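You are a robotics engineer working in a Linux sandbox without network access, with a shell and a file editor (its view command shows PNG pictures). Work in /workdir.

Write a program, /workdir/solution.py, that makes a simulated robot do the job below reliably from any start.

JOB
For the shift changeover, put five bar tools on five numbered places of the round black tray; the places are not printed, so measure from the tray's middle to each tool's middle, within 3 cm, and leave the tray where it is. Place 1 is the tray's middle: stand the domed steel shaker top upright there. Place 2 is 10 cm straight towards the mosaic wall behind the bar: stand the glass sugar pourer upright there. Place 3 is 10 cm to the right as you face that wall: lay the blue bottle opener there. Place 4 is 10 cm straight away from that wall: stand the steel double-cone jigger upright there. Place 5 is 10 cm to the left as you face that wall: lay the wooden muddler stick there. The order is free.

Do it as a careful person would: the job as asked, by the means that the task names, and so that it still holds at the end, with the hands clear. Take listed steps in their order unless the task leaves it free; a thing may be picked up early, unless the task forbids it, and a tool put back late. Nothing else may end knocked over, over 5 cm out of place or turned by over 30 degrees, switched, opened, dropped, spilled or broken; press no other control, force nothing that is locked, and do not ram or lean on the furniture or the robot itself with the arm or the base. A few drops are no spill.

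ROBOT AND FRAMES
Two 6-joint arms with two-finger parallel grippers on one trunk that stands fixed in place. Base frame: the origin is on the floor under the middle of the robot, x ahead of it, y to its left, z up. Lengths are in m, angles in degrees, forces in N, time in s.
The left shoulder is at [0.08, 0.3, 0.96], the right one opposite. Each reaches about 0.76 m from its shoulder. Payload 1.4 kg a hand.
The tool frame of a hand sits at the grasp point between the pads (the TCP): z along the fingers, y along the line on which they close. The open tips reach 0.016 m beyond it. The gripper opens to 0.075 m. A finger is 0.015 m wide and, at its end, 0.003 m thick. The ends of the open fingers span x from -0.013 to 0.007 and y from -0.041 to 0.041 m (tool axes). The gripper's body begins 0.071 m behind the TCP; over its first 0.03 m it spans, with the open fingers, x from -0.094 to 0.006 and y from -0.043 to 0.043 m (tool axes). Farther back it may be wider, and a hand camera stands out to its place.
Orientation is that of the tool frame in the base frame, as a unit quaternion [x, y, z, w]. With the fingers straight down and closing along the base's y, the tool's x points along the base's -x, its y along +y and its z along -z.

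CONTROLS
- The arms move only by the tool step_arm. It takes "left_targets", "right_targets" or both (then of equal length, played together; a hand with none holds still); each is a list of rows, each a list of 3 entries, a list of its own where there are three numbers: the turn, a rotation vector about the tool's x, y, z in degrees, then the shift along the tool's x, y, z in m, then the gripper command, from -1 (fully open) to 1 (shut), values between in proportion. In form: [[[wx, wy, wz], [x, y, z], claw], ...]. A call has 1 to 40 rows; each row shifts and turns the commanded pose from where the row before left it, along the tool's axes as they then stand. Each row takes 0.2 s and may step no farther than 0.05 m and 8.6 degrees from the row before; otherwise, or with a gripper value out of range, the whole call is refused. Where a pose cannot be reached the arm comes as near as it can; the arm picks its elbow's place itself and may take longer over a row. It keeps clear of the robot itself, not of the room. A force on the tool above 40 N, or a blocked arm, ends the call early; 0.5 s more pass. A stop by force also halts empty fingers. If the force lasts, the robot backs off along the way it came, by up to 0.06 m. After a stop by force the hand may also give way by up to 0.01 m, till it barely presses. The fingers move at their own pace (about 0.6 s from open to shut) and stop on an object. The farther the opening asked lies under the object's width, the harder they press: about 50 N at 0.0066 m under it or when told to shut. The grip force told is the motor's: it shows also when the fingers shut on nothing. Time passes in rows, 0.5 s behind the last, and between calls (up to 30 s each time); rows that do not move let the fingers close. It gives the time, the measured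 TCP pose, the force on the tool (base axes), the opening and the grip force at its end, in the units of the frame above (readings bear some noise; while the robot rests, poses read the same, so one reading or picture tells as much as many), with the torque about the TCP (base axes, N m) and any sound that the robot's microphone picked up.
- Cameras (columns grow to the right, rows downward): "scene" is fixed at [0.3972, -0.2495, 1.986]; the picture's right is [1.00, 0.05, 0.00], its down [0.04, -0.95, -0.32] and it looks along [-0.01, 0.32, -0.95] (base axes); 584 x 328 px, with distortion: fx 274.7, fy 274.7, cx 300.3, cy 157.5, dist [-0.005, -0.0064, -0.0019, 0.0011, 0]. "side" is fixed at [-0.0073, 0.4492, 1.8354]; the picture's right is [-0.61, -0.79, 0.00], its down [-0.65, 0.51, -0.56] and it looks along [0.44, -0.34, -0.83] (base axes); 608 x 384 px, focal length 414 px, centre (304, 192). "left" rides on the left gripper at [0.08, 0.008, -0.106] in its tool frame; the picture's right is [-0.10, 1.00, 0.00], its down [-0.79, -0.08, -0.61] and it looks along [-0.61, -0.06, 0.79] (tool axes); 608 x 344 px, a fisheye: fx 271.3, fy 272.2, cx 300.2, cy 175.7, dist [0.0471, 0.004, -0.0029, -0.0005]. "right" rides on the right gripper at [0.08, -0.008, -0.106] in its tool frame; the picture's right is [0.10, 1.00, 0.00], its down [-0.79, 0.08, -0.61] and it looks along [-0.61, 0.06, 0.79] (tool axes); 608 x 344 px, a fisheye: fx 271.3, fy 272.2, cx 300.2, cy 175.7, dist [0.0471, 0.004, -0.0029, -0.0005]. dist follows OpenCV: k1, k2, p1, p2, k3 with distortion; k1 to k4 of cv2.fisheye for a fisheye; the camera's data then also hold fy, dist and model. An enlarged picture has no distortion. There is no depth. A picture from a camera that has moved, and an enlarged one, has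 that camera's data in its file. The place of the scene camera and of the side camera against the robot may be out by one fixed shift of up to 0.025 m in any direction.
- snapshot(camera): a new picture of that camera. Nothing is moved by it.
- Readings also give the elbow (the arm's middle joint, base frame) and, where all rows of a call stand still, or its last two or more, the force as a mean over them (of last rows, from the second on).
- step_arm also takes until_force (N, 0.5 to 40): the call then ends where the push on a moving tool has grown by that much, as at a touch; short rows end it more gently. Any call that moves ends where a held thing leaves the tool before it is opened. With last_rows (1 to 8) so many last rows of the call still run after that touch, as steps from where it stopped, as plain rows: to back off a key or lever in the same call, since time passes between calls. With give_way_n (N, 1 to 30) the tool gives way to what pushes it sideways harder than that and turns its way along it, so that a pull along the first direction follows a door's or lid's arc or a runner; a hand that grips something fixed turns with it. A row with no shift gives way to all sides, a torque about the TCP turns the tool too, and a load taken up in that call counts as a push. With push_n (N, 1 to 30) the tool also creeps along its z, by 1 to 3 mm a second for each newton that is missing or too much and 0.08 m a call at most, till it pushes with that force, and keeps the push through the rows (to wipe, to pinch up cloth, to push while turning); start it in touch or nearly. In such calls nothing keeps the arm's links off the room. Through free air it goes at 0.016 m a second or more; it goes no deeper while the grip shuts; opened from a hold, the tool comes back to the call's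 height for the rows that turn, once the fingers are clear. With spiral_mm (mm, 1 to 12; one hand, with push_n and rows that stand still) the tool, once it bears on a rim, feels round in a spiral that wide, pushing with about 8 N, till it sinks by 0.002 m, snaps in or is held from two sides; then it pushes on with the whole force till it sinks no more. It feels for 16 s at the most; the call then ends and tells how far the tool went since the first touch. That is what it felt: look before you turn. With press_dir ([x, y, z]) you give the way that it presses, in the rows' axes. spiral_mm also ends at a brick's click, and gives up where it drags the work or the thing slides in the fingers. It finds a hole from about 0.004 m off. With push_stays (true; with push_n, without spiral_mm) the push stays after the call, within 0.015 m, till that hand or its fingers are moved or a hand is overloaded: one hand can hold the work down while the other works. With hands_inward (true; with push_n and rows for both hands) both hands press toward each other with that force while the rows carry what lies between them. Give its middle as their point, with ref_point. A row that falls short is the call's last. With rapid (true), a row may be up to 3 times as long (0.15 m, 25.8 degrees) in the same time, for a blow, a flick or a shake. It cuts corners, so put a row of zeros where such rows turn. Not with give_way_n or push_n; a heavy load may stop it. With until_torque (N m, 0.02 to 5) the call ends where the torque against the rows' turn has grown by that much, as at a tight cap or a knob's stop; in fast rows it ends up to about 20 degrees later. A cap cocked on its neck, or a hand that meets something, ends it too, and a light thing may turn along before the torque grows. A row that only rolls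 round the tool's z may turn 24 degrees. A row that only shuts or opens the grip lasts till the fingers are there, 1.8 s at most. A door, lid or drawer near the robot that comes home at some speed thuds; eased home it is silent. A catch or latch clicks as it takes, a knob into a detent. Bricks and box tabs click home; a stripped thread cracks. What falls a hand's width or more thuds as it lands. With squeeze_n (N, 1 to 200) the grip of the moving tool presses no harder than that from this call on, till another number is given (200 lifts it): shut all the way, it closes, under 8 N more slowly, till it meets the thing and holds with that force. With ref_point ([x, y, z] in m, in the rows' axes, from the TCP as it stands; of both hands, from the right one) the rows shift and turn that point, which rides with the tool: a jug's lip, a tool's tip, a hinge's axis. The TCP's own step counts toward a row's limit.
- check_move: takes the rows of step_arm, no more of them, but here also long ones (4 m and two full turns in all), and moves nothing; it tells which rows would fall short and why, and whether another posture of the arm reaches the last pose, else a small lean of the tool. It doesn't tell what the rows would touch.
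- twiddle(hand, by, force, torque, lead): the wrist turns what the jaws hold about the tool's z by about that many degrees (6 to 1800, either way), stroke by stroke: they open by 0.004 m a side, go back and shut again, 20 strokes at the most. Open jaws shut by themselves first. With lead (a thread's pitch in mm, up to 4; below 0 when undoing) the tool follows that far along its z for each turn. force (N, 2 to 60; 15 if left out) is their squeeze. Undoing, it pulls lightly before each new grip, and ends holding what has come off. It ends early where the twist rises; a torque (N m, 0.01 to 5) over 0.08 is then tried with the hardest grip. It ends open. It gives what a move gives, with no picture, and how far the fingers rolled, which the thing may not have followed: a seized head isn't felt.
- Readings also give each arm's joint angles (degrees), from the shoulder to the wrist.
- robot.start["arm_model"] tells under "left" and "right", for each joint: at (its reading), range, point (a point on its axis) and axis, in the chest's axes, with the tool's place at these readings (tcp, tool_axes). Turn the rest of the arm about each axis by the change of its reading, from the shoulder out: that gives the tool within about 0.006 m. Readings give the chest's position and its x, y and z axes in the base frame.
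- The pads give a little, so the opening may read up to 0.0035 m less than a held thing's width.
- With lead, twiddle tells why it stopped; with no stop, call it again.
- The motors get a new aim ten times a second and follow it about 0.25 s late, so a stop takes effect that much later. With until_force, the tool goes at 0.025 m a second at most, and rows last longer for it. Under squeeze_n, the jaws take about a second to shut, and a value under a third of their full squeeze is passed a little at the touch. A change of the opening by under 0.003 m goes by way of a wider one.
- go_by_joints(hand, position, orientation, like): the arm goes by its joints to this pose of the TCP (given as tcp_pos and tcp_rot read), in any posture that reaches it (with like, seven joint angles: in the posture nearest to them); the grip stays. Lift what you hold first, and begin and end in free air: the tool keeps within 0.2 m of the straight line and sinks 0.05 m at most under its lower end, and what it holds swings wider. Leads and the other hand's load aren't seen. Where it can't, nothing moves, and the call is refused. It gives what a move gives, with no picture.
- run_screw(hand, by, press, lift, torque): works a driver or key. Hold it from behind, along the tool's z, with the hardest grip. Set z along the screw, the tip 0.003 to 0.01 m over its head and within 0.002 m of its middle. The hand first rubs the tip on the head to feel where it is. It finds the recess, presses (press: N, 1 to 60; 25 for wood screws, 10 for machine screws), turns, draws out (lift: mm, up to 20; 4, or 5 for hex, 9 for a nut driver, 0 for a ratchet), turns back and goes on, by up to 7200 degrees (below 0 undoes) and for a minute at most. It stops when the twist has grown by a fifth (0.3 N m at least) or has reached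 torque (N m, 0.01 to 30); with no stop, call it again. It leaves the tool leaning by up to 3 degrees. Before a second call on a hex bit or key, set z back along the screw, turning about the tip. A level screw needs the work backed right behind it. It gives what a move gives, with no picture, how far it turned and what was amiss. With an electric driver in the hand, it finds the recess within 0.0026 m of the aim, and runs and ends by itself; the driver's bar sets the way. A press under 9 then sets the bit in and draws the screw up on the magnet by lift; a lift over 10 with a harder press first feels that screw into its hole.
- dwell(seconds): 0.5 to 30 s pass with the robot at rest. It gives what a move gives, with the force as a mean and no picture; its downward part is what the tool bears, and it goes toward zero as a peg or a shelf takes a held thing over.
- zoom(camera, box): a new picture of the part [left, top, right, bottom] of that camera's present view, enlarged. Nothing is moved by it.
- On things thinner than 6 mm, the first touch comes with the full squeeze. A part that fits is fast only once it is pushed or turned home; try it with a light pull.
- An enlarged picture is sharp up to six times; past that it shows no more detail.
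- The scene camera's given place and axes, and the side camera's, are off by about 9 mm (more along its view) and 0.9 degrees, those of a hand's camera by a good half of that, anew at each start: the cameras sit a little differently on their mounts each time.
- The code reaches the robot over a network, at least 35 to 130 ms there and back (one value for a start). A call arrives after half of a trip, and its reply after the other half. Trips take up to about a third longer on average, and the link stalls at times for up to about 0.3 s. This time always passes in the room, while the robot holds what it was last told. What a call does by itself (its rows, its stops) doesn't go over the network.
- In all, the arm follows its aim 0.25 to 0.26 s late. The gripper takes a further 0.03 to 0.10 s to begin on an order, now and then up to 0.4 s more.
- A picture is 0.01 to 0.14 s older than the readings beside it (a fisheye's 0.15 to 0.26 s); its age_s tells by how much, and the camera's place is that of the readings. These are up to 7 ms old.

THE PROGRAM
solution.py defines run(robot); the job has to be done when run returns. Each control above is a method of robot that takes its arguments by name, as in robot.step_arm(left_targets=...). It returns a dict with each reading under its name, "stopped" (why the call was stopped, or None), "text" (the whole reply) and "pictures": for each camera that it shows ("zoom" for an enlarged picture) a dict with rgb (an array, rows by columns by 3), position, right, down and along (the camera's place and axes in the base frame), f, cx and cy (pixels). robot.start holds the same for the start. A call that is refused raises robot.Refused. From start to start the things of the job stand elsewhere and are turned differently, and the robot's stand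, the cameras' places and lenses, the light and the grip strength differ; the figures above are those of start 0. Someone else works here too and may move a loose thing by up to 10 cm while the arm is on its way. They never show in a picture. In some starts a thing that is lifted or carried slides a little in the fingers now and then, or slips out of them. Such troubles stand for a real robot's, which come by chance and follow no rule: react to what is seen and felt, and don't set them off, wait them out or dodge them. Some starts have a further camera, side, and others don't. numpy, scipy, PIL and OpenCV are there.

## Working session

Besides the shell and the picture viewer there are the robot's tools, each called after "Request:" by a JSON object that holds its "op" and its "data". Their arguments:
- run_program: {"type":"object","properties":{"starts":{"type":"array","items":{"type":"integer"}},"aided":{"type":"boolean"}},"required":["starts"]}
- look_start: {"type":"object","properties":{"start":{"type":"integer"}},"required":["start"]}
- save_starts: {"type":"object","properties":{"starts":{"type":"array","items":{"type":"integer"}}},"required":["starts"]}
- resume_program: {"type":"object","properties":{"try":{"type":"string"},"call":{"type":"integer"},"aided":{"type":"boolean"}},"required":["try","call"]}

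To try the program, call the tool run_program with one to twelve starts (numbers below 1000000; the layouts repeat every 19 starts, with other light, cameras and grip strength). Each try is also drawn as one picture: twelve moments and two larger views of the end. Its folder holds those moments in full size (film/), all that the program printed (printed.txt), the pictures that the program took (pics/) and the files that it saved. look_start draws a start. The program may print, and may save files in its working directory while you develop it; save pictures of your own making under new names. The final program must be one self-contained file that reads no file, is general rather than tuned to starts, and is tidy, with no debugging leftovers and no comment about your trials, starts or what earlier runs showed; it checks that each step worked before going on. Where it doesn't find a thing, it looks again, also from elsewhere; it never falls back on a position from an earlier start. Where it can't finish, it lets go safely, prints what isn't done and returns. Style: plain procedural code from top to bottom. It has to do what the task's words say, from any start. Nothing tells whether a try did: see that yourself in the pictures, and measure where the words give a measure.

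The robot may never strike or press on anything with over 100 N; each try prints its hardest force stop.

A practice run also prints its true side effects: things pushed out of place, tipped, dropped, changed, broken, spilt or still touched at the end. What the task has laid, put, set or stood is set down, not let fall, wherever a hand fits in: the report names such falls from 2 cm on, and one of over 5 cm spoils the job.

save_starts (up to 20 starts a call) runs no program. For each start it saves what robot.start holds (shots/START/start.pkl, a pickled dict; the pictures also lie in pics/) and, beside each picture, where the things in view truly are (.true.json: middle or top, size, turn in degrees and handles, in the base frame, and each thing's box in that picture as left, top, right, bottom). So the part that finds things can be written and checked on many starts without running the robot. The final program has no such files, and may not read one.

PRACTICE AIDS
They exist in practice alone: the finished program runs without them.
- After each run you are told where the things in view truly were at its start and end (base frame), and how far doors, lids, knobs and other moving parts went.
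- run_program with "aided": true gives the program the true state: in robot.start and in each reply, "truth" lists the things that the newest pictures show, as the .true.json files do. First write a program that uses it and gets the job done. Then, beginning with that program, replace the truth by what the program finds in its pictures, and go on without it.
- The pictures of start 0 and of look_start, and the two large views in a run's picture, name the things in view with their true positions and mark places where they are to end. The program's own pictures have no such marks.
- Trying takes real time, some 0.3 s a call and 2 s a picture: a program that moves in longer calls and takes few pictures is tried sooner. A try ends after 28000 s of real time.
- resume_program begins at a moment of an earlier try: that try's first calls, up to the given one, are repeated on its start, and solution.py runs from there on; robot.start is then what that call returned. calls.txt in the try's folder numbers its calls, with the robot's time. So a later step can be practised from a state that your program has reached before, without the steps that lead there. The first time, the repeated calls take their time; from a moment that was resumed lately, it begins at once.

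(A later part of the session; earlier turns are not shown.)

```bash
cd /workdir; cat src/c_find.py
```

```text
# ---------------------------------------------------------------- finding the things

def softened(picture, blur):
    return {**picture, "edges": cv2.GaussianBlur(picture["edges"], (0, 0), blur)}


def score_map(picture, name, area, step, things):
    """The outline score of a standing thing at each spot of an area, and those spots."""
    cell = square(12 * step, step)
    xs, ys = [np.arange(low + 12 * step, high + 12 * step, 25 * step) for low, high in area]
    scores, spots = [], []
    for x, y in itertools.product(xs, ys):
        thing = resting(name, (x, y), UP, floor_at(np.array([x, y, 0]), things, name))
        scores.append(agreement(picture, *outline(name, thing, picture["position"]), cell))
        spots.append(thing["middle"] + cell)
    return [np.reshape(values, (len(xs), len(ys), 25, 25, -1)).swapaxes(1, 2).reshape(25 * len(xs), 25 * len(ys), -1)
            for values in (scores, spots)]


def peaks(scores, spots, count):
    scores, spots = scores.ravel().copy(), spots.reshape(-1, 3)
    for _ in range(count):
        best = spots[scores.argmax()]
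        yield best
        scores[apart(spots, best) < 0.02] = -1


def find_tray(picture, area):
    scores, spots = score_map(softened(picture, 1.5), TRAY, area, 0.003, {})
    tray = {"middle": next(peaks(scores, spots, 1)), "axis": UP}
    return best_shift(picture, TRAY, tray, square(0.004, 0.001))


def rod_colour(picture, name):
    """From 0 to 1: how well each pixel has the colour of the rod."""
    red, green, blue = np.moveaxis(picture["colour"], -1, 0)
    if name == MUDDLER:
        margin = np.minimum(red - green - 0.15, red - blue - 0.3)
    else:
        margin = np.minimum(green - red - 0.08, blue - green)
    return np.clip(margin / 0.06, 0, 1) * picture["seen"]


def rod_candidates(picture, name, area, things):
    """Places and directions in which a bar of the rod's colour and size lies."""
    step = 0.003
    spots = np.stack(np.meshgrid(*[np.arange(*ends, step) for ends in area], [COUNTER + 0.016], indexing="ij"), -1)[:, :, 0]
    colour = sample(rod_colour(picture, name), project(picture, spots))
    first, last = PROFILES[name][[0, -1], 0]
    offsets = square(0.12, step).reshape(81, 81, 3)
    yaws = np.radians(np.arange(0, 180, 6))
    responses = []
    for yaw in yaws:
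        inside = abs(offsets @ level(yaw)) < (last - first) / 2
        across = abs(offsets @ level(yaw + np.pi / 2))
        bar, beside = inside & (across < 0.007), inside & (across > 0.016) & (across < 0.026)
        responses.append(cv2.filter2D(colour, -1, bar / bar.sum() - beside / beside.sum(), borderType=cv2.BORDER_CONSTANT))
    response, best_yaw = np.max(responses, 0), yaws[np.argmax(responses, 0)]
    for _ in range(3):
        at = np.unravel_index(response.argmax(), response.shape)
        yield response[at], spots[at], best_yaw[at]
        response[apart(spots, spots[at]) < 0.08] = -1


def find_rod(picture, name, area, things):
    """The best place for the muddler or the opener, with a score."""
    first, last = PROFILES[name][[0, -1], 0]
    found = []
    for colour, spot, yaw in rod_candidates(picture, name, area, things):
        for axis in level(yaw + np.radians([-6, -3, 0, 3, 6, 174, 177, 180, 183, 186])):
            thing = resting(name, spot - axis * (first + last) / 2, axis, floor_at(spot, things, name))
            score, thing = best_shift(picture, name, thing, square(0.014, 0.002))
            found.append((0.6 * score + 0.4 * colour, thing))
    return max(found, key=lambda entry: entry[0])


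def steel_cues(picture, name, thing):
    """What tells the steel things apart: their top ring, and the sparkle on it and inside it."""
    height, radius = PROFILES[name][PROFILES[name][:, 2] == 1][-1, :2]
    top = thing["middle"] + height * UP
    ring, tangents = circle(top, radius, 0.0015)
    inside = project(picture, top + (ring - top) * np.resize([0.2, 0.4, 0.6, 0.75], len(ring))[:, None])
    return (agreement(picture, ring, tangents)[0],
            np.median(sample(picture["texture"], project(picture, ring))),
            sample(picture["texture"], inside).mean(), sample(picture["colour"], inside)[:, 1].mean())


def steel_score(picture, name, thing):
    ring, rim, sparkle, brightness = steel_cues(picture, name, thing)
    score = 0.6 * fit_score(picture, name, thing) + 0.4 * ring + 2 * min(rim, 0.12) - 0.3 * max(0, brightness - 4.5)
    return score - 2 * max(0, sparkle - 0.08) if name == JIGGER else score + 4 * min(sparkle - 0.1, 0)


def steel_candidates(picture, name, area, things):
    scores, spots = score_map(picture, name, area, 0.002, things)
    for other in set(things) - {TRAY, name}:
        scores[gap_to(other, things[other], spots) < 0.8 * PROFILES[name][0, 1]] = -1
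    for middle in peaks(scores, spots, 10):
        yield best_shift(picture, name, {"middle": middle, "axis": UP}, square(0.002, 0.001))[1]


def find_steel(picture, name, area, things):
    """The best place for a standing thing that keeps clear of the things found so far, with a score."""
    return max(((steel_score(picture, name, thing), thing) for thing in steel_candidates(picture, name, area, things)),
               key=lambda entry: entry[0])


def find(picture, name, area, things):
    if name == TRAY:
        return find_tray(picture, area)
    return (find_rod if name in LYING else find_steel)(picture, name, area, things)


def find_all(picture, expected):
    """The things in a picture: first where they are expected, then farther off, then anywhere."""
    things = {}
    for reach in (0.024, 0.149, None):
        for name in (TRAY, *LYING, *STANDING):
            if name not in things and (reach is None or name in expected):
                area = COUNTER_AREA if reach is None else np.add.outer(expected[name]["middle"][:2], (-reach, reach))
                score, thing = find(picture, name, area, things)
                if score > FOUND_SCORE:
                    things[name] = resting(name, thing["middle"], thing["axis"], floor_at(thing["middle"], things, name))
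    return things


def find_close_up(view, name, thing):
    """The thing near where it is expected in a hand's view, with a score; its height is measured too."""
    shifts = np.vstack([square(0.026, 0.002) + z * UP for z in (-0.008, -0.004, 0, 0.004, 0.008)])
    doubt = 0.01 * ((shifts / (0.008, 0.008, 0.004)) ** 2).sum(1)
    options = []
    for yaw in np.radians([-8, -4, 0, 4, 8] if name in LYING else [0]):
        turned = {**thing, "axis": turn(yaw * UP) @ thing["axis"]}
        scores = agreement(view, *outline(name, turned, view["position"]), shifts) - doubt
        options.append((scores.max(), {**turned, "middle": thing["middle"] + shifts[scores.argmax()]}))
    found = {name: max(options, key=lambda option: option[0])[1]}
    adjust([{**view, "keys": []}], found, {}, {name: np.array([0.004, 0.004, 0.002, 0.05])}, (2.5, 1.5))
    return fit_score(view, name, found[name]), found[name]


# ---------------------------------------------------------------- calibrating the cameras

def in_frame(picture, origin, axes):
    """The picture with its camera given in another frame."""
    turned = {key: picture[key] @ axes for key in ("right", "down", "along")}
    return {**picture, **turned, "position": (picture["position"] - origin) @ axes}


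def find_fingers(views):
    """How far the open fingers lie from where the hand's camera expects them, in tool axes."""
    still = in_frame(views[0], views[0]["pivot"], views[0]["tool"])
    still.update({key: np.mean([view[key] for view in views], 0) for key in ("edges", "sharp")}, keys=[])
    shifts = np.vstack([square(0.016, 0.002) + z * UP for z in np.arange(-0.016, 0.017, 0.002)])
    found = {FINGERS: best_shift(still, FINGERS, {"middle": np.zeros(3), "axis": UP}, shifts)[1]}
    adjust([still], found, {}, {FINGERS: np.array([0.01, 0.01, 0.01, 1e-6])}, (2, 1.5))
    return fit_score(still, FINGERS, found[FINGERS]), found[FINGERS]["middle"]


def without_hand(view, fingers):
    """The view with its camera placed by the fingers, and the hand and the lens's rim marked as not seen."""
    view = {**view, "position": view["position"] - view["tool"] @ fingers}
    camera = in_frame(view, view["pivot"], view["tool"])
    height, width = view["seen"].shape
    mask = cv2.circle(np.ones((height, width), np.uint8), (int(view["cx"]), int(view["cy"])), 300, 0, -1)
    for side in (1, -1):
        finger = FINGER_EDGES - (0, (FULL_OPENING - view["opening"]) / 2, 0)
        body = [(0.007, 0.0, -0.06), (0.007, 0.0, -0.11), (0.007, 0.07, -0.07)]
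        corners = project(camera, np.vstack([finger, body]) * (1, side, 1))
        cv2.fillPoly(mask, [corners.round().astype(np.int32)], 1)
    return {**view, "seen": view["seen"] * (1 - cv2.dilate(mask, np.ones((9, 9), np.uint8)))}


def rough_fixes(views, things, random):
    """A random search for the correction of each view of one hand that brings the outlines near the edges."""
    lines = [[np.vstack(part)[::2] for part in zip(*[outline(name, thing, view["position"]) for name, thing in things.items()])]
             for view in views]
    mean, covariance = np.zeros(9), np.diag(np.repeat([0.05, 0.004, 0.016], 3) ** 2)
    spread = np.sqrt(np.diag(covariance))
    for blur, count in zip([6] * 6 + [4] * 5 + [2.5] * 5 + [1.5] * 4, [2500] + [500] * 19):
        trials = random.multivariate_normal(mean, covariance, count)
        scores = -0.004 * ((trials / spread) ** 2).sum(1) / blur
        for view, (points, tangents) in zip(views, lines):
            local = (points - view["pivot"]) @ view["axes"] + (trials[:, 6:] @ view["axes"] - trials[:, 3:6])[:, None]
            pixels = project(in_frame(view, view["pivot"], view["axes"]), local @ turn(trials[:, :3]))
            edges = cv2.GaussianBlur(view["edges"] * view["seen"][..., None], (0, 0), blur)
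            scores += along_normals(edges, pixels, normals_at(view, points, tangents)).mean(1)
        best = trials[np.argsort(scores)[-50:]]
        mean, covariance = best.mean(0), 0.8 * np.cov(best.T) + 0.25 * covariance
    return [np.r_[mean[:3], mean[3:6] - mean[6:] @ view["axes"]] for view in views]


def calibrate(scene, hand_views, things, random):
    """Corrections of the scene camera and of both hands under which all pictures agree; moves the things along."""
    spreads = {"scene": np.repeat([0.015, 0.017], 3)}
    fixes = {"scene": np.zeros(6)}
    for hand, views in hand_views.items():
        spreads[hand], fixes[hand] = np.repeat([0.05, 0.004], 3), np.zeros(6)
        for index, (view, fix) in enumerate(zip(views, rough_fixes(views, things, random))):
            view["keys"] = [hand, (hand, index)]
            spreads[hand, index], fixes[hand, index] = np.repeat([0.006, 0.002], 3), fix
    for name in things:
        spreads[name] = np.array([0.1, 0.1, 1e-4, 0.2 if name in LYING else 1e-6])
    adjust([scene, *itertools.chain(*hand_views.values())], things, fixes, spreads, (4, 3, 2, 1.5))
    return fixes
```

```bash
cd /workdir; cat src/d_plan.py
```

```text
# ---------------------------------------------------------------- the arms' geometry
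# A pose is a pair (position, axes); both may be stacked.

def tool_axes(yaw, tilt, roll=0.0):
    """Fingers tilted from straight down toward the given heading."""
    angles = np.stack(np.broadcast_arrays(yaw, np.pi - tilt, roll), -1)
    return Rotation.from_euler("ZYZ", angles.reshape(-1, 3)).as_matrix().reshape(angles.shape[:-1] + (3, 3))


def shoulder(hand):
    return SHOULDER_AXIS * (1, SIDES[hand], 1)


def arm_for(hand, pose):
    """Joint angles for a pose, the spare length of the arm, and the tool's axes before its roll."""
    position, axes = pose
    wrist = position + axes @ WRIST_IN_TOOL - shoulder(hand)
    base = yaw_of(wrist)
    out, fingers = level(base), axes[..., 2]
    swing = np.arcsin(np.clip((fingers * level(base + np.pi / 2)).sum(-1), -1, 1))
    pitch = np.arctan2((fingers * out).sum(-1), fingers[..., 2]) % (2 * np.pi)
    ahead = (wrist * out).sum(-1) - SHOULDER_OUT - WRIST * np.sin(pitch)
    high = wrist[..., 2] - WRIST * np.cos(pitch)
    span = np.hypot(ahead, high)
    bend = np.arccos(np.clip((span ** 2 - UPPER_ARM ** 2 - FOREARM ** 2) / (2 * UPPER_ARM * FOREARM), -1, 1))
    upper = np.arctan2(ahead, high) - np.arctan2(FOREARM * np.sin(bend), UPPER_ARM + FOREARM * np.cos(bend))
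    x = np.cos(pitch)[..., None] * out - np.sin(pitch)[..., None] * UP
    y = np.cross(fingers, x)
    roll = np.arctan2((axes[..., 0] * y).sum(-1), (axes[..., 0] * x).sum(-1))
    elbow = bend + FOREARM_BEND
    joints = np.stack([base, upper, elbow, pitch - upper - elbow, swing, roll], -1)
    return joints, UPPER_ARM + FOREARM - span, np.stack([x, y, fingers], -1)


def fixed_pose(hand, pose, fix):
    """The true pose for a read one; with the correction negated, the pose to be read for a true one."""
    unrolled = arm_for(hand, pose)[2]
    return pose[0] + unrolled @ fix[3:], turn(unrolled @ fix[:3]) @ pose[1]


def strain(hand, pose, fix):
    """The cost of true poses for the arm: it grows near the limits and is infinite beyond them."""
    joints, spare, _ = arm_for(hand, fixed_pose(hand, pose, -fix))
    room = np.minimum(np.minimum(joints - JOINT_LOW, JOINT_HIGH - joints).min(-1) / np.radians(3), spare / 0.007)
    return np.where(room > 1, 2 / np.maximum(room, 1) ** 2 + 0.5 * joints[..., 4] ** 2, np.inf)


def hand_balls(opening):
    """Balls that cover the hand at this opening; for stacked openings, stacked."""
    spread = np.multiply.outer(opening, (0, 0.5, 0, 0))[..., None, :]
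    fingers = [(FINGER_BALLS + spread) * (1, side, 1, 1) for side in (1, -1)]
    return np.concatenate([*fingers, HAND_BALLS + 0 * spread], -2)


def held_balls(name, thing, pose):
    """Balls in the tool frame that cover the surface of a held thing."""
    first, last = ends_of(name)
    profile, axis = PROFILES[name], thing["axis"]
    across = unit(np.cross(axis, (0.1, 0.2, 0.3)))
    around = turn(np.arange(8)[:, None] * np.pi / 4 * axis) @ across
    rings = [thing["middle"] + s * axis + np.interp(s, *profile[:, :2].T, right=radius_of(name)) * around
             for s in np.linspace(first, last, int((last - first) / 0.03) + 2)]
    return np.pad((np.vstack(rings) - pose[0]) @ pose[1], ((0, 0), (0, 1)), constant_values=0.002)


def placed_balls(pose, balls):
    """Centres and radii of the balls for stacked poses."""
    centres = pose[0][:, None] + balls[..., :3] @ pose[1].swapaxes(1, 2)
    return centres, np.broadcast_to(balls[..., 3], centres.shape[:2])


def nearness(name, thing, centres, radii):
    """For each set of balls, the cost of its coming near a thing; the tray stands for the counter too."""
    offset = centres - thing["middle"]
    along = offset @ thing["axis"]
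    aside = np.sqrt(np.maximum(np.einsum("ijk,ijk->ij", offset, offset) - along ** 2, 0))
    beyond = np.maximum(abs(along) - ends_of(name)[1], 0)
    if name == TRAY:
        rim = np.hypot(np.maximum(np.maximum(TRAY_INSIDE - aside, aside - TRAY_OUTSIDE), 0), beyond)
        floor = centres[..., 2] - np.where(aside < TRAY_OUTSIDE, TRAY_FLOOR, COUNTER)
        gaps = np.minimum(rim, floor + np.where(radii <= FINGER_BALLS[:, 3].max(), 0.025, 0))
    else:
        gaps = np.hypot(np.maximum(aside - np.interp(along, *envelope(name).T), 0), beyond)
    gap = (gaps - radii).min(1)
    cost = (np.maximum(0.035 - gap, 0) / 0.012) ** 2 + (np.maximum(0.008 - gap, 0) / 0.001) ** 2
    return np.where(gap > 0, cost, np.inf)


def envelope(name):
    """A thing's profile, filled out so that distances taken across it stay on the safe side."""
    ticks = np.linspace(*ends_of(name), 21)
    radii = np.interp(ticks, *PROFILES[name][:, :2].T, right=radius_of(name))
    return np.column_stack([ticks, [radii[abs(ticks - tick) < 0.02].max() for tick in ticks]])


def pose_cost(world, hand, pose, balls, things):
    """The cost of stacked true poses: for the arm, and for coming near anything."""
    cost = strain(hand, pose, world["fixes"][hand])
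    if np.isfinite(cost).all():
        centres, radii = placed_balls(pose, balls)
        cost += sum(nearness(name, thing, centres, radii) for name, thing in things.items())
    return cost


# ---------------------------------------------------------------- ways

def polar(hand, pose):
    wrist = pose[0] + pose[1] @ WRIST_IN_TOOL - shoulder(hand)
    return np.array([yaw_of(wrist), np.hypot(*wrist[:2]), wrist[2]])


def along_way(hand, way, shares):
    """Poses at these shares of a way: corners that are the wrist's polar place and the tool's turn so far."""
    start, end, corners = way
    ticks = np.linspace(0, 1, len(corners))
    bearing, far, high, turned = [np.interp(shares, ticks, column) for column in corners.T]
    axes = start[1] @ turn(turned[:, None] * Rotation.from_matrix(start[1].T @ end[1]).as_rotvec())
    return shoulder(hand) + far[:, None] * level(bearing) + high[:, None] * UP - axes @ WRIST_IN_TOOL, axes


def direct_way(hand, start, end):
    return start, end, np.array([[*polar(hand, start), 0], [*polar(hand, end), 1]])


def find_way(world, hand, start, end, balls, things):
    """The cheapest of many ways round or over the things, or None."""
    first, last = direct_way(hand, start, end)[2]
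    random = world["random"]
    best, best_cost = None, np.inf
    for attempt in range(1500):
        if attempt >= 200 and best is not None:
            break
        size = min(attempt / 150, 1.0)
        corners = np.array([first + share * (last - first) for share in
                            (0, random.uniform(0, 0.4), random.uniform(0.6, 1), 1)])
        corners[1:3] += size * random.uniform((-0.1, -0.2, 0, -0.1), (0.1, 0.06, 0.2, 0.1), (2, 4))
        poses = along_way(hand, (start, end, corners), np.linspace(0, 1, 49))
        steps = np.linalg.norm(np.diff(poses[0], axis=0), axis=1)
        if steps.sum() < best_cost:
            costs = pose_cost(world, hand, poses, balls, things)
            cost = steps.sum() + 0.5 * (np.maximum(costs[1:], costs[:-1]) * (steps + 1e-4)).sum()
            if cost < best_cost:
                best, best_cost = (start, end, corners), cost
    return best


# ---------------------------------------------------------------- grasps and order

def backed(pose, distance=STAND_OFF):
    """The pose drawn back along the fingers and a little up."""
    return pose[0] + distance * unit(0.4 * UP - pose[1][..., 2]), pose[1]


def raised(pose, height=LIFT):
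    return pose[0] + height * UP, pose[1]


def place_of(name, things):
    return things[TRAY]["middle"] + PLACES[name]


def put_at(name, spot, things):
    return resting(name, spot, UP if name in STANDING else WALLWARD, floor_at(spot, things, name))


def goal_of(name, things):
    """The muddler is aimed a little inside its place, so that its ends keep off the tray's rim."""
    return put_at(name, place_of(name, things) - (0.06 * PLACES[name] if name == MUDDLER else 0.0), things)


def grips_for(name):
    """The ways to hold a thing, as columns: side, way round, how far short of its grip point, tilt and cost."""
    flips, short, steepest = ((1, -1), 0.025, 54) if name in LYING else ((1,), 0.006, 90)
    tilts = np.radians(np.arange(steepest, -10, -3))
    side, flip, short, tilt = np.array(list(itertools.product((1, -1), flips, (0, short), tilts))).T[..., None]
    return side, flip, short, tilt, 1.5 * (tilt - 0.4) ** 2 + 3.0 * (short > 0)


def stations(world, name, thing, placing):
    """All poses in which a hand may take a thing or leave it here: a row for each grip, a column for each heading."""
    side, flip, short, tilt, _ = grips_for(name)
    if name in STANDING:
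        yaw, opening, cost = np.radians(np.arange(-100, 101, 10)), OPENING[name], 0.0
        forward, axis = level(yaw), UP
    elif placing:
        slant = np.radians([0, -8, 8] * 2)
        yaw, opening, cost = yaw_of(thing["axis"]) + slant + np.repeat([0, np.pi], 3), OPENING[name], 8 * abs(slant)
        forward = level(yaw)
        axis = flip[..., None] * forward
    else:
        skew, opening, cost = ROD_APPROACHES.T
        axis, forward = thing["axis"], flip[..., None] * thing["axis"]
        yaw = yaw_of(forward) + np.radians(skew)
    axes = tool_axes(yaw, tilt)
    shape = axes.shape[:2]
    position = thing["middle"] + GRIP_AT[name] * axis - short[..., None] * forward + np.zeros(shape + (3,))
    if name in LYING:
        position[..., 2] += 0.003 + 0.016 * np.cos(tilt) + 0.007 * np.sin(abs(tilt)) - PROFILES[name][:, 1].max()
    pose = position, axes
    stages = (pose, raised(pose), backed(pose, STAND_OFF / 2), backed(pose))
    for hand, sign in SIDES.items():
        cost = cost + np.where(side == sign, np.max([strain(hand, stage, world["fixes"][hand]) for stage in stages], 0), 0)
    opening, reached = np.broadcast_to(opening, shape), np.isfinite(cost)
    balls = [placed_balls((p[reached], r[reached]), hand_balls(opening[reached])) for p, r in stages]
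    return {"pose": pose, "opening": opening, "axis": np.broadcast_to(axis, position.shape), "cost": cost,
            "reached": reached, "balls": [np.concatenate(part, 1) for part in zip(*balls)]}


def room_between(name, thing, other, other_thing):
    spine = thing["middle"] + np.linspace(*ends_of(name), 15)[:, None] * thing["axis"]
    return gap_to(other, other_thing, spine).min() - radius_of(name)


def station_costs(world, name, thing, placing, things, memory):
    """The stations for a thing and their costs among the other things; what is worked out is kept in memory."""
    key = (name, placing, thing["middle"].tobytes())
    if key not in memory:
        memory[key] = stations(world, name, thing, placing)
    table = memory[key]
    cost = table["cost"].copy()
    for other in things.keys() - {name}:
        pair = (other, things[other]["middle"].tobytes())
        if pair not in table:
            taken = placing and other != TRAY and room_between(name, thing, other, things[other]) < 0.005
            table[pair] = np.inf if taken else nearness(other, things[other], *table["balls"])
        cost[table["reached"]] += table[pair]
    return table, cost + grips_for(name)[4] / 2


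def best_move(world, name, goal, things, memory):
    """The cheapest single grasp that takes a thing to a goal."""
    picks, pick_costs = station_costs(world, name, things[name], False, things, memory)
    places, place_costs = station_costs(world, name, goal, True, things, memory)
    grip = (pick_costs.min(1) + place_costs.min(1)).argmin()
    pick, place = (grip, pick_costs[grip].argmin()), (grip, place_costs[grip].argmin())
    return {"cost": pick_costs[pick] + place_costs[place], "name": name,
            "hand": "left" if grips_for(name)[0][grip] > 0 else "right", "opening": picks["opening"][pick],
            "pick": tuple(part[pick] for part in picks["pose"]), "place": tuple(part[place] for part in places["pose"]),
            "goal": {"middle": goal["middle"], "axis": places["axis"][place]}}


def best_order(world, things, to_do, memory):
    """The cost and steps (name, whether to its place) of the cheapest order.

    A tool may be set aside, to make room or to change the grip; it is then left out of things.
    """
    key = (to_do, *((name, things[name]["middle"].tobytes()) for name in PLACES if name in things))
    if key in memory:
        return memory[key]
    options = [(COST_OF_FAILING * len(to_do), [])]
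    for name in sorted(to_do):
        goal = goal_of(name, things)
        placed = {**things, name: goal}
        places = station_costs(world, name, goal, True, things, memory)[1].min(1)
        if name in things:
            picks = station_costs(world, name, things[name], False, things, memory)[1].min(1)
            rest = {other: things[other] for other in things.keys() - {name}}
            steps = [((picks + places).min(), True, placed), (picks.min() + COST_OF_SETTING_ASIDE, False, rest)]
        else:
            steps = [(places.min(), True, placed)]
        for cost, final, after in steps:
            if np.isfinite(cost):
                later_cost, later = best_order(world, after, to_do - {name} if final else to_do, memory)
                options.append((cost + later_cost, [(name, final)] + later))
    memory[key] = min(options, key=lambda option: option[0])
    return memory[key]


def move_aside(world, name, things, to_do, memory):
    """The move to that free spot, on the tray or beside it, from which the rest goes best."""
    beside = [ahead * WALLWARD + aside * LEFTWARD for ahead in (-0.09, -0.02) for aside in (-0.4, -0.32, -0.25, 0.25, 0.32, 0.4)]
    moves = [best_move(world, name, put_at(name, things[TRAY]["middle"] + offset, things), things, memory)
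             for offset in [0.9 * place for place in PLACES.values()] + beside]
    for move in moves:
        if np.isfinite(move["cost"]):
            move["cost"] += best_order(world, {**things, name: move["goal"]}, to_do | {name}, memory)[0]
    return min(moves, key=lambda move: move["cost"])


def next_move(world, things, to_do):
    """The move to make now, or None if no tool can be brought nearer to its place."""
    memory = {}
    cost, steps = best_order(world, things, to_do, memory)
    if cost >= COST_OF_FAILING:
        for name in PLACES.keys() & things.keys() - to_do:
            cost, steps = min((cost, steps), best_order(world, things, to_do | {name}, memory))
    if not steps:
        return None
    name, final = steps[0]
    if final:
        return best_move(world, name, goal_of(name, things), things, memory)
    move = move_aside(world, name, things, to_do, memory)
    return move if np.isfinite(move["cost"]) else None
```

```bash
cd /workdir; cat src/e_move.py; cat dev/wrap.py; cat dev/lg.py
```

```text
# ---------------------------------------------------------------- moving the arms
# For each hand, world keeps the true pose it is meant to have ("aim"), what is added to that against
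# sag and friction ("trim"), and the pose and opening last commanded ("command", "opening").

def read_pose(world, hand):
    reading = world["reading"]
    return np.array(reading[hand + "_tcp_pos"]), Rotation.from_quat(reading[hand + "_tcp_rot"]).as_matrix()


def true_pose(world, hand):
    return fixed_pose(hand, read_pose(world, hand), world["fixes"][hand])


def take_over(world, hand):
    """Goes on from where the hand is."""
    world["command"][hand], world["aim"][hand] = read_pose(world, hand), true_pose(world, hand)
    world["trim"][hand] = np.zeros(3)


def play(robot, world, hand, rows, **options):
    """Runs rows of turn and shift; returns whether all of them ran."""
    claw = 1 - 2 * world["opening"][hand] / FULL_OPENING
    for first in range(0, len(rows), 40):
        targets = [[list(row[:3]), list(row[3:]), claw] for row in np.asarray(rows, float)[first:first + 40].tolist()]
        world["reading"] = robot.step_arm(**{hand + "_targets": targets}, **options)
        if world["reading"]["stopped"] or any("out of reach" in key for key in world["reading"]):
            take_over(world, hand)
            return False
    return True


def within_reach(hand, poses):
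    """The poses, drawn toward the shoulder where the arm is too short."""
    lacking = np.maximum(0.002 - arm_for(hand, poses)[1], 0)
    inward = unit(shoulder(hand) - poses[0] - poses[1] @ (WRIST_IN_TOOL - WRIST * UP))
    return poses[0] + lacking[:, None] * inward, poses[1]


def follow(robot, world, hand, way, speed, **options):
    """Takes the hand along a way at this speed, starting and ending gently; returns whether it got there."""
    shares = np.linspace(0, 1, 121)
    positions, axes = along_way(hand, way, shares)
    turns = Rotation.from_matrix(axes[:-1].swapaxes(1, 2) @ axes[1:]).magnitude()
    seconds = np.r_[0, np.cumsum(np.hypot(np.linalg.norm(np.diff(positions, axis=0), axis=1), 0.3 * turns))] / speed
    count = int(seconds[-1] / 0.2) + 3
    pace = np.minimum(np.minimum(np.arange(count) + 1, np.arange(count, 0, -1)), 3)
    poses = along_way(hand, way, np.interp(np.cumsum(pace) / pace.sum() * seconds[-1], seconds, shares))
    positions, axes = fixed_pose(hand, poses, -world["fixes"][hand])
    positions, axes = within_reach(hand, (positions + world["trim"][hand], axes))
    rows = []
    for position, frame in zip(positions, axes):
        before, frame_before = world["command"][hand]
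        rows.append([*Rotation.from_matrix(frame_before.T @ frame).as_rotvec(degrees=True),
                     *((position - before) @ frame_before)])
        world["command"][hand] = position, frame
    world["aim"][hand] = way[1]
    return play(robot, world, hand, rows + [np.zeros(6)], **options)


def go_straight(robot, world, hand, pose, speed=0.06, **options):
    return follow(robot, world, hand, direct_way(hand, world["aim"][hand], pose), speed, **options)


def go_round(robot, world, hand, pose, balls, things, speed=0.17):
    """Takes the hand to a pose on a way that keeps clear of the things."""
    way = find_way(world, hand, world["aim"][hand], pose, balls, things)
    return way is not None and follow(robot, world, hand, way, speed)


def miss(world, hand):
    return world["aim"][hand][0] - true_pose(world, hand)[0]


def add_trim(world, hand, share=1.0):
    world["trim"][hand] = np.clip(world["trim"][hand] + share * miss(world, hand), -0.03, 0.03)


def settle(robot, world, hand, tolerance, tries=4):
    """Trims the command until the hand rests at its aim."""
    for _ in range(tries):
        if np.linalg.norm(miss(world, hand)) < tolerance:
            break
        add_trim(world, hand)
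        if not go_straight(robot, world, hand, world["aim"][hand]):
            return False
    return True


def set_opening(robot, world, hand, opening):
    """Moves the fingers and returns the opening they reach."""
    world["opening"][hand] = opening
    play(robot, world, hand, [np.zeros(6)])
    return world["reading"][hand + "_gripper_width"]


def parked_pose(hand):
    """Beside the robot, out of the scene camera's view of the counter."""
    side = SIDES[hand]
    return np.array([0.085, 0.58 * side, 1.12]), tool_axes(np.radians(85) * side, np.radians(25))


def park(robot, world, hand):
    position, axes = parked_pose(hand)
    world["trim"][hand] = world["trim"][hand] * UP
    done = go_round(robot, world, hand, (position, axes), hand_balls(world["opening"][hand]), world["things"])
    if done:
        command = fixed_pose(hand, (position, axes), -world["fixes"][hand])
        world["reading"] = robot.go_by_joints(hand=hand, position=command[0].tolist(),
                                              orientation=Rotation.from_matrix(command[1]).as_quat().tolist())
        world["command"][hand], world["trim"][hand] = command, np.zeros(3)
    return done


# ---------------------------------------------------------------- looking

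def zoom_boxes(picture):
    """Parts of a fixed camera's view that cover the counter at about a millimetre to a pixel."""
    size = np.array(picture["rgb"].shape[1::-1])
    width, height = (size * picture["f"] / 1000).astype(int)
    spots = np.stack(np.meshgrid(*[np.arange(*ends, 0.02) for ends in COUNTER_AREA], [COUNTER + 0.05]), -1)
    pixels = project(picture, spots.reshape(-1, 3))
    pixels = pixels[((pixels > 0) & (pixels < size - 4)).all(1)]
    boxes = []
    while len(pixels):
        top = min(int(pixels[:, 1].min()), size[1] - height)
        in_row = pixels[:, 1] < top + height - 3
        for left in range(int(pixels[in_row, 0].min()), int(pixels[in_row, 0].max()) + 1, width - 4):
            left = min(left, size[0] - width)
            boxes.append([int(left), int(top), int(left + width), int(top + height)])
        pixels = pixels[~in_row]
    return boxes


def scene_view(robot):
    boxes = zoom_boxes(robot.start["pictures"]["scene"])
    view = joined([robot.zoom(camera="scene", box=box)["pictures"]["zoom"] for box in boxes])
    return {**view, "keys": ["scene"], "pivot": view["position"], "axes": np.eye(3)}


def hand_view(robot, world, hand):
    picture = robot.snapshot(camera=hand)["pictures"][hand]
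    pose = read_pose(world, hand)
    return {**picture, **features(picture["rgb"]), "keys": [hand], "pivot": pose[0], "tool": pose[1],
            "axes": arm_for(hand, pose)[2], "opening": world["reading"][hand + "_gripper_width"]}


def overview_poses(hand, tray):
    """Poses high over the counter from which the hand's camera sees the tray and the things on its side."""
    side = SIDES[hand]
    bearing, far = yaw_of(tray - shoulder(hand)), apart(tray, shoulder(hand))
    for aside, out, height, tilt, roll in ((30, 0.33, 1.11, 22, 20), (0, far - 0.19, 1.11, 25, 0),
                                           (0, far - 0.22, 1.13, 32, -25)):
        yaw = bearing + side * np.radians(aside)
        position = shoulder(hand) * (1, 1, 0) + np.clip(out, 0.31, 0.40) * level(yaw) + height * UP
        yield position, tool_axes(yaw, np.radians(tilt), side * np.radians(roll))


def overviews(robot, world, hand):
    views = []
    for pose in overview_poses(hand, world["things"][TRAY]["middle"]):
        if go_round(robot, world, hand, pose, hand_balls(FULL_OPENING), world["things"]):
            views.append(hand_view(robot, world, hand))
    park(robot, world, hand)
    return views


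def first_survey(robot, world):
    """Finds the things and calibrates the cameras and the hands on them."""
    scene = scene_view(robot)
    world["things"] = find_all(scene, {})
    hand_views = {}
    for hand in SIDES:
        views = overviews(robot, world, hand)
        world["fingers"][hand] = find_fingers(views)[1]
        hand_views[hand] = [without_hand(view, world["fingers"][hand]) for view in views]
    world["fixes"] = calibrate(scene, hand_views, world["things"], world["random"])
    for hand in SIDES:
        world["aim"][hand] = fixed_pose(hand, world["command"][hand], world["fixes"][hand])


def survey(robot, world):
    """Finds the things anew with the scene camera."""
    scene = scene_view(robot)
    things = find_all(corrected(scene, world["fixes"]), world["things"])
    spreads = {name: np.array([0.004, 0.004, 1e-5, 0.05]) for name in things}
    adjust([scene], things, world["fixes"], spreads, (2, 1.5))
    world["things"] = things


# ---------------------------------------------------------------- handling a tool

def carried_along(pose, name, before, after):
    """The pose that holds a thing at its new place as the given one did at its old."""
    yaw = yaw_of(after["axis"]) - yaw_of(before["axis"]) if name in LYING else 0.0
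    rotation = turn(yaw * UP)
    return after["middle"] + rotation @ (pose[0] - before["middle"]), rotation @ pose[1]


def pick(robot, world, move):
    """Looks at the tool from close by and grips it; returns the balls that cover it in the hand, or None."""
    name, hand, things = move["name"], move["hand"], world["things"]
    world["opening"][hand] = move["opening"]
    if not go_round(robot, world, hand, backed(move["pick"]), hand_balls(move["opening"]), things):
        return None
    view = corrected(without_hand(hand_view(robot, world, hand), world["fingers"][hand]), world["fixes"])
    score, seen = find_close_up(view, name, things[name])
    if score < SEEN_SCORE:
        return None
    grip = carried_along(move["pick"], name, things[name], seen)
    for distance in (0.055, 0.025, 0.0):
        add_trim(world, hand)
        if not go_straight(robot, world, hand, backed(grip, distance)):
            return None
    if not settle(robot, world, hand, 0.0025):
        return None
    least, greatest = HELD_WIDTH[name]
    if not least < set_opening(robot, world, hand, 0.0) < greatest:
        return None
    return held_balls(name, move["goal"], move["place"])


def set_down(robot, world, hand, pose):
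    add_trim(world, hand)
    go_straight(robot, world, hand, raised(pose, 0.009), 0.03)
    for height in (0.006, 0.003, 0, -0.003, -0.006, -0.009):
        go_straight(robot, world, hand, raised(pose, height), 0.03)


def transfer(robot, world, move):
    """Makes one move and parks the hand."""
    name, hand = move["name"], move["hand"]
    others = {other: thing for other, thing in world["things"].items() if other != name}
    held = pick(robot, world, move)
    if held is not None:
        balls = np.vstack([hand_balls(HELD_WIDTH[name][1]), held])
        if go_straight(robot, world, hand, raised(world["aim"][hand]), 0.04) and settle(robot, world, hand, 0.006, 1):
            if go_round(robot, world, hand, raised(move["place"]), balls, others, 0.11):
                settle(robot, world, hand, 0.004, 2)
                set_down(robot, world, hand, move["place"])
                world["things"][name] = move["goal"]
    set_opening(robot, world, hand, OPENING[name])
    go_straight(robot, world, hand, backed(world["aim"][hand]))
    park(robot, world, hand)


def misplaced(things, tolerance):
    return frozenset(name for name in PLACES if name not in things
                     or apart(things[name]["middle"], place_of(name, things)) > tolerance)


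def run(robot):
    world = {"reading": robot.start, "things": {}, "fixes": {hand: np.zeros(6) for hand in SIDES}, "fingers": {},
             "command": {}, "aim": {}, "trim": {}, "opening": dict.fromkeys(SIDES, FULL_OPENING),
             "random": np.random.default_rng(0)}
    for hand in SIDES:
        take_over(world, hand)
        pose = world["aim"][hand]
        go_straight(robot, world, hand, raised(pose, max(0.0, COUNTER + 0.095 - pose[0][2])), 0.12)
        park(robot, world, hand)
    first_survey(robot, world)
    for _ in range(9):
        to_do = misplaced(world["things"], GOOD_ENOUGH) & set(world["things"])
        move = next_move(world, world["things"], to_do)
        if move is None:
            break
        transfer(robot, world, move)
        survey(robot, world)
    for name in misplaced(world["things"], ALLOWED):
        print("Not done: the", name, "is not on its place.")


# ======== development logging (not part of the final program)
import pickle as _pk, time as _tm, traceback as _tb, copy as _cp
_LOG = []
class _Spy:
    def __init__(s, r): s.r = r; s.start = r.start; s.Refused = r.Refused
    def __getattr__(s, n):
        f = getattr(s.r, n)
        def g(**k):
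            try: r = f(**k)
            except s.r.Refused as e:
                _LOG.append(('refused', n, k, str(e))); raise
            _LOG.append(('call', n, k, _slim(r))); return r
        return g
def _slim(r):
    r = dict(r); r['pictures'] = {c: {**p, 'rgb': cv2.imencode('.png', p['rgb'])[1].tobytes()} for c, p in (r.get('pictures') or {}).items()}
    return r
def _note(name, what):
    f = globals()[name]
    def g(*a, **k):
        _LOG.append(('enter', name)); t = _tm.process_time(); r = f(*a, **k)
        _LOG.append(('note', name, _cp.deepcopy(what(a, r)), _tm.process_time() - t)); return r
    globals()[name] = g
_note('next_move', lambda a, r: (r, a[1]))
_note('find', lambda a, r: (a[1], r))
_note('find_close_up', lambda a, r: (a[1], a[2], r))
_note('find_fingers', lambda a, r: r)
_note('calibrate', lambda a, r: (r, a[2]))
_note('survey', lambda a, r: a[1]['things'])
_note('find_way', lambda a, r: r is not None)
_note('follow', lambda a, r: (a[2], a[3][1], true_pose(a[1], a[2]), a[1]['trim'][a[2]], r))
for _n in ('pick', 'set_down', 'park'): _note(_n, lambda a, r: r is not None and r is not False)
_run = run
def run(robot):
    _LOG.append(('start', _slim(robot.start)))
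    try: _run(_Spy(robot))
    except Exception: print(_tb.format_exc()[-900:])
    _pk.dump(_LOG, open('log.pkl', 'wb'))
import pickle,sys,glob,numpy as np,cv2
from sol import *
np.set_printoptions(linewidth=220,precision=1,suppress=True)
def mm(v): return '['+' '.join('%d'%round(x*1000) for x in v)+']'
def f1(v): return '['+' '.join('%.0f'%x for x in v)+']'
def path_of(a): return sorted(glob.glob(f'/workdir/runs/{a}*/log.pkl' if '_' not in a else f'/workdir/runs/{a}/log.pkl'))[-1]
def load(a): return pickle.load(open(path_of(a),'rb'))
def unslim(r):
    r=dict(r); r['pictures']={c:{**p,'rgb':cv2.imdecode(np.frombuffer(p['rgb'],np.uint8),1)} for c,p in r['pictures'].items()}; return r
def show(L,lo=0,hi=9999,moves=True):
    n=0; last=None
    for e in L:
        if e[0]=='call':
            n+=1
            if 't' in e[3]: last=e[3]
        if not lo<=n<=hi: continue
        if e[0]=='refused': print('REFUSED',e[1],e[3])
        if e[0]=='call':
            r=e[3]; odd=[k for k in r if 'reach' in k or 'sound' in k or 'heard' in k]
            if r.get('stopped') or odd: print(n,e[1],'STOP',r.get('stopped'),[(k,r[k]) for k in odd])
            if e[1]=='step_arm' and moves:
                h='left' if 'left_targets' in e[2] else 'right'; rows=e[2][h+'_targets']
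                if len(rows)==1: print(n,h,'claw %.2f'%rows[0][2],'w',r[h+'_gripper_width'],'grip',r[h+'_finger_force'],'F',f1(r[h+'_contact_force']))
        if e[0]=='note':
            k,v=e[1],e[2]
            if k=='follow' and moves: print(n,' t%.0f'%last['t'],v[0][0],'aim',mm(v[1][0]),'err',mm(v[2][0]-v[1][0]),'rot %.1f'%np.degrees(Rotation.from_matrix(v[2][1].T@v[1][1]).magnitude()),'trim',mm(v[3]),'F',f1(last[v[0]+'_contact_force']),'w %.1f'%(last[v[0]+'_gripper_width']*1000),'' if v[4] else 'FAILED')
            if k=='next_move' and v[0]: m=v[0]; print(n,'MOVE',m['name'],m['hand'],'tilt %.0f'%np.degrees(np.arccos(-m['pick'][1][2,2])),'cost %.1f'%m['cost'],mm(m['pick'][0]),mm(m['place'][0]),'%.0fs'%e[3])
            if k=='find_close_up': print(n,'LOOK',v[0],'%.2f'%v[2][0],'shift',mm(v[2][1]['middle']-v[1]['middle']),'yaw %.0f'%np.degrees(yaw_of(v[2][1]['axis'])))
            if k=='survey': print(n,'SURVEY',' '.join('%s %s'%(a[:4],mm(t['middle'][:2])) for a,t in v.items()),'%.0fs'%e[3])
            if k=='find' and (v[1][0]<0.7 or not moves and 0): print(n,'  find',v[0],'%.2f'%v[1][0],mm(v[1][1]['middle']))
            if k=='calibrate': print(n,'CAL',*[(a,v[0][a]*np.repeat([57.3,1000],3)) for a in SIDES],' '.join('%s %s'%(a[:4],mm(t['middle'][:2])) for a,t in v[1].items()))
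            if k in('find_way','pick','park') and not v: print(n,k,'FAILED')
if __name__=='__main__':
    a=sys.argv[2:]
    show(load(sys.argv[1]),int(a[0]) if a else 0,int(a[1]) if a else 9999,bool(a))
```

```bash
cd /workdir/dev; cat kin.py; cat te.py; cat te2.py; cat common.py; cat tc.py; cat tp.py
```

```text
import numpy as np
from scipy.spatial.transform import Rotation as Rot

SIDE = {"left": 1.0, "right": -1.0}
UPPER, FORE, FORE_BEND = 0.264, 0.2522, np.radians(13.76)
WRIST, HAND, FINGER_OFFSET = 0.0739, 0.1666, 0.044
JOINT_LOW = np.radians([-148, -88, 14, -88, -88, -118])
JOINT_HIGH = np.radians([148, 118, 175, 88, 88, 118])

def tool_axes(yaw, tilt, roll=0.0):
    return (Rot.from_euler("ZYZ", [yaw, 180 - tilt, roll], degrees=True)).as_matrix()

def ik(hand, p, R):
    base = np.array([0.06, 0.3 * SIDE[hand], 0.96])
    w = p + R @ [-FINGER_OFFSET, 0, -HAND] - base
    q1 = np.arctan2(w[1], w[0])
    out = np.array([np.cos(q1), np.sin(q1), 0]); across = np.array([-out[1], out[0], 0])
    z = R[:, 2]
    swing = np.arcsin(np.clip(z @ across, -1, 1))
    pitch = np.arctan2(z @ out, z[2]) % (2 * np.pi)
    a = w @ out - 0.02 - WRIST * np.sin(pitch); h = w[2] - WRIST * np.cos(pitch)
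    d = np.hypot(a, h)
    c = (d * d - UPPER**2 - FORE**2) / (2 * UPPER * FORE)
    bend = np.arccos(np.clip(c, -1, 1))
    q2 = np.arctan2(a, h) - np.arctan2(FORE * np.sin(bend), UPPER + FORE * np.cos(bend))
    q3 = bend + FORE_BEND
    q4 = pitch - q2 - q3
    x0 = np.cos(pitch) * out - np.sin(pitch) * np.array([0, 0, 1.0])
    roll = np.arctan2(np.cross(x0, R[:, 0]) @ z, x0 @ R[:, 0])
    return np.array([q1, q2, q3, q4, swing, roll]), d

def fk(hand, q):
    q1, q2, q3, q4, swing, roll = q
    up = np.array([0, 0, 1.0]); out = np.array([np.cos(q1), np.sin(q1), 0]); across = np.array([-out[1], out[0], 0])
    way = lambda a: np.sin(a) * out + np.cos(a) * up
    pitch = q2 + q3 + q4
    w = np.array([0.06, 0.3 * SIDE[hand], 0.96]) + 0.02 * out + UPPER * way(q2) + FORE * way(q2 + q3 - FORE_BEND) + WRIST * way(pitch)
    z = np.cos(swing) * way(pitch) + np.sin(swing) * across
    x0 = way(pitch + np.pi / 2)
    x = np.cos(roll) * x0 + np.sin(roll) * np.cross(z, x0)
    R = np.column_stack([x, np.cross(z, x), z])
    return w + R @ [FINGER_OFFSET, 0, HAND], R
from tc import *
import kin
out=[]
files=[(6,'../runs/005_start6/log.pkl'),(11,'../runs/005_start11/log.pkl'),(14,'../runs/005_start14/log.pkl')]
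if sys.argv[1]=='1': files=[x for x in dataset() if x[0] in (24,20,2,34,11,10,22,17)]
for s,f in files:
    D=load(f); T=truth(s%19)
    things={n:resting(n,T[TN.get(n,n)]['centre'],level(np.array(0.0)) if n in LYING else UP,COUNTER) for n in PROFILES}
    for h in SIDES:
        V=[dict(p,**features(p['rgb']),keys=['v'],pivot=pose(r,h)[0],axes=pose(r,h)[1]) for hh,p,r in D['cal'] if hh==h]
        fg=find_fingers(V)[1]
        for v in V:
            v=without_hand(v,fg); best=[]
            for seed in range(2):
                fx={'v':rough_fixes([v],things,np.random.default_rng(seed))[0]}
                adjust([v],dict(things),fx,{'v':np.repeat([0.1,0.03],3)},(4,3,2,1.5))
                c=corrected(v,fx); best.append((np.mean([fit_score(c,n,things[n]) for n in things])+fit_score(c,TRAY,things[TRAY]),fx['v']))
            sc,fx=max(best,key=lambda e:e[0]); q=kin.ik(h,v['pivot'],v['axes'])[0]
            out.append((s,h,q,v['pivot'],v['axes'],fx,fg,sc))
            if sys.argv[1]=='0': print(s,h[0],np.degrees(q).round().astype(int),np.degrees(fx[:3]),(fx[3:]+fg)*1000,'%.2f'%sc,flush=True)
pickle.dump(out,open(f'te{sys.argv[1]}.pkl','wb'))
import pickle,numpy as np,kin
from scipy.spatial.transform import Rotation as Rot
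np.set_printoptions(linewidth=200,precision=1,suppress=True)
def jac(h,q):
    p,R=kin.fk(h,q); J=[]
    for i in range(6):
        p2,R2=kin.fk(h,q+1e-5*np.eye(6)[i]); J.append(np.r_[Rot.from_matrix(R.T@R2).as_rotvec(),R.T@(p2-p)]/1e-5)
    return np.array(J).T
def preroll(q):
    Z=Rot.from_rotvec([0,0,-q[5]]).as_matrix(); return np.kron(np.eye(2),Z)
O=pickle.load(open('te0.pkl','rb'))+pickle.load(open('te1.pkl','rb'))
W=1/np.repeat([np.radians(.2),.0015],3); k=np.repeat([57.3,1000],3)
models={'tool':lambda h,q,R:(np.eye(6),np.repeat([.05,.006],3)),
 'preroll':lambda h,q,R:(np.hstack([preroll(q),np.eye(6)[:,:3]]),np.repeat([.05,.006,.008],3)),
 'joint':lambda h,q,R:(np.hstack([jac(h,q),np.eye(6)[:,:3]]),np.r_[[.05]*6,[.008]*3]),
 'joint+tool':lambda h,q,R:(np.hstack([jac(h,q),np.eye(6)]),np.r_[[.05]*6,[.008]*3,[.002]*3]),
 'base':lambda h,q,R:(np.hstack([np.kron(np.eye(2),R.T),np.eye(6)[:,:3]]),np.repeat([.05,.006,.008],3))}
for m,f in models.items():
    res=[]
    for s,h in sorted({o[:2] for o in O}):
        V=[o for o in O if o[:2]==(s,h) and o[7]>1.1]
        if len(V)<3: continue
        A=np.vstack([f(h,o[2],o[4])[0]*W[:,None] for o in V]); sig=f(h,V[0][2],V[0][4])[1]
        b=np.concatenate([np.r_[o[5][:3],o[5][3:]+o[6]]*W for o in V])
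        x=np.linalg.solve(A.T@A+np.diag(sig**-2),A.T@b); r=(b-A@x).reshape(-1,6)/W*k; res.append(r)
        if m=='joint': print(s,h,len(V),np.degrees(x),np.sqrt((r**2).mean(0)))
    print(m,np.sqrt((np.vstack(res)**2).mean(0)).round(2).tolist())
import pickle, json, glob, numpy as np
def truth(s):
    T={}
    for f in glob.glob(f'/workdir/shots/{s}/pics/*.true.json'):
        for t in json.load(open(f))['things']: T[t['name']]=t
    return T
def start(s):
    return pickle.load(open(f'/workdir/shots/{s}/start.pkl','rb'))
def dataset():
    out=[]
    for f in sorted(glob.glob('/workdir/runs/00[67]_start*/log.pkl')):
        out.append((int(f.split('start')[1].split('/')[0]),f))
    return sorted(out)
def load(f):
    L=pickle.load(open(f,'rb')); D=dict(tiles=[],cal=[])
    for t,r in L:
        if 'left_tcp_pos' in r: last=r
        if t=='tile': D['tiles'].append(r['pictures']['zoom'])
        if t=='park': D['scene']=r['pictures']['scene']
        if t=='start': D['start']=r
        if t.startswith('cal'): h=t.split()[1]; D['cal'].append((h,r['pictures'][h],last))
    return D
from sol import *
from common import *; from vis import gam,dots,grid
import time,sys
np.set_printoptions(linewidth=200,precision=1,suppress=True)
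TN={TRAY:'round tray'}
def pose(r,h): return np.array(r[h+'_tcp_pos']), Rotation.from_quat(r[h+'_tcp_rot']).as_matrix()
def overlay(v,things):
    im=gam(v['rgb']); im[v['seen']<.5]//=2
    for n,t in things.items(): dots(im,project(v,outline(n,t,v['position'])[0]),(0,255,0))
    return im
if __name__=='__main__':
  out={}
  for s,f in dataset()[int(sys.argv[1])::int(sys.argv[2])]:
    D=load(f); T=truth(s%19); t0=time.time()
    scene=joined(D['tiles']); scene.update(keys=['scene'],pivot=scene['position'],axes=np.eye(3))
    things={}; sc={}
    sc[TRAY],things[TRAY]=find_tray(scene)
    for n in LYING: sc[n],things[n]=find_rod(scene,n,COUNTER_AREA,things)
    for n in STANDING: sc[n],things[n]=find_steel(scene,n,COUNTER_AREA,things)
    t1=time.time(); raw=dict(things)
    HV={}; FG={}
    for h in SIDES:
        V=[dict(p,**features(p['rgb']),keys=[h],pivot=pose(r,h)[0],axes=pose(r,h)[1]) for hh,p,r in D['cal'] if hh==h]
        FG[h]=find_fingers(V)[1]; HV[h]=[without_hand(v,FG[h]) for v in V]
    fixes=calibrate(scene,HV,things,np.random.default_rng(0))
    err={n:(things[n]['middle']-T[TN.get(n,n)]['centre'])[:2]*1000 for n in things}
    print(s,' '.join('%s %.2f %s'%(n[:4],sc[n],err[n].round().astype(int)) for n in things),'yaw',[int(np.degrees(yaw_of(things[n]['axis']))) for n in LYING],'tray',[int(100*fit_score(corrected(v,fixes),TRAY,things[TRAY])) for h in HV for v in HV[h]],'t %.0f %.0f'%(t1-t0,time.time()-t1),flush=True)
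    out[s]=dict(things=things,fixes=fixes,fingers=FG,raw=raw)
    grid([overlay(corrected(v,fixes),things) for h in HV for v in HV[h]],3,f'../v/cal{s}.png')
  pickle.dump(out,open(f'cal{sys.argv[1]}.pkl','wb'))
from sol import *
from common import *
import time,sys
TN={TRAY:'round tray'}
def things_of(s):
    T=truth(s%19); return {n:resting(n,T[TN.get(n,n)]['centre'],level(np.array(0.0)) if n in LYING else UP,COUNTER) for n in PROFILES}
def desc(m,things):
    R,R2=m['pick'][1],m['place'][1]
    return '%s %s t%d y%d>%d c%.1f'%(m['name'][:4],m['hand'][0],*np.degrees([np.arccos(-R[2,2]),yaw_of(R[:,1])-np.pi/2,yaw_of(R2[:,1])-np.pi/2]).round(),m['cost'])+('' if apart(m['goal']['middle'],place_of(m['name'],things))<.008 else ' ASIDE%s'%(m['goal']['middle']-things[TRAY]['middle'])[:2].round(2))
def simulate(world,things):
    out=[]
    for k in range(12):
        to_do=frozenset(n for n in PLACES if apart(things[n]['middle'],place_of(n,things))>.015)
        if not to_do: return True,out
        m=next_move(world,things,to_do)
        if m is None: break
        out.append(desc(m,things)); things={**things,m['name']:m['goal']}
    return False,out+['FAIL %s'%set(to_do)]
if __name__=='__main__':
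  for s in range(int(sys.argv[1]),19,2):
    world=dict(fixes={h:np.zeros(6) for h in SIDES},random=np.random.default_rng(0)); t0=time.time()
    print(s,' | '.join(simulate(world,things_of(s))[1]),'%.0fs'%(time.time()-t0),flush=True)
```

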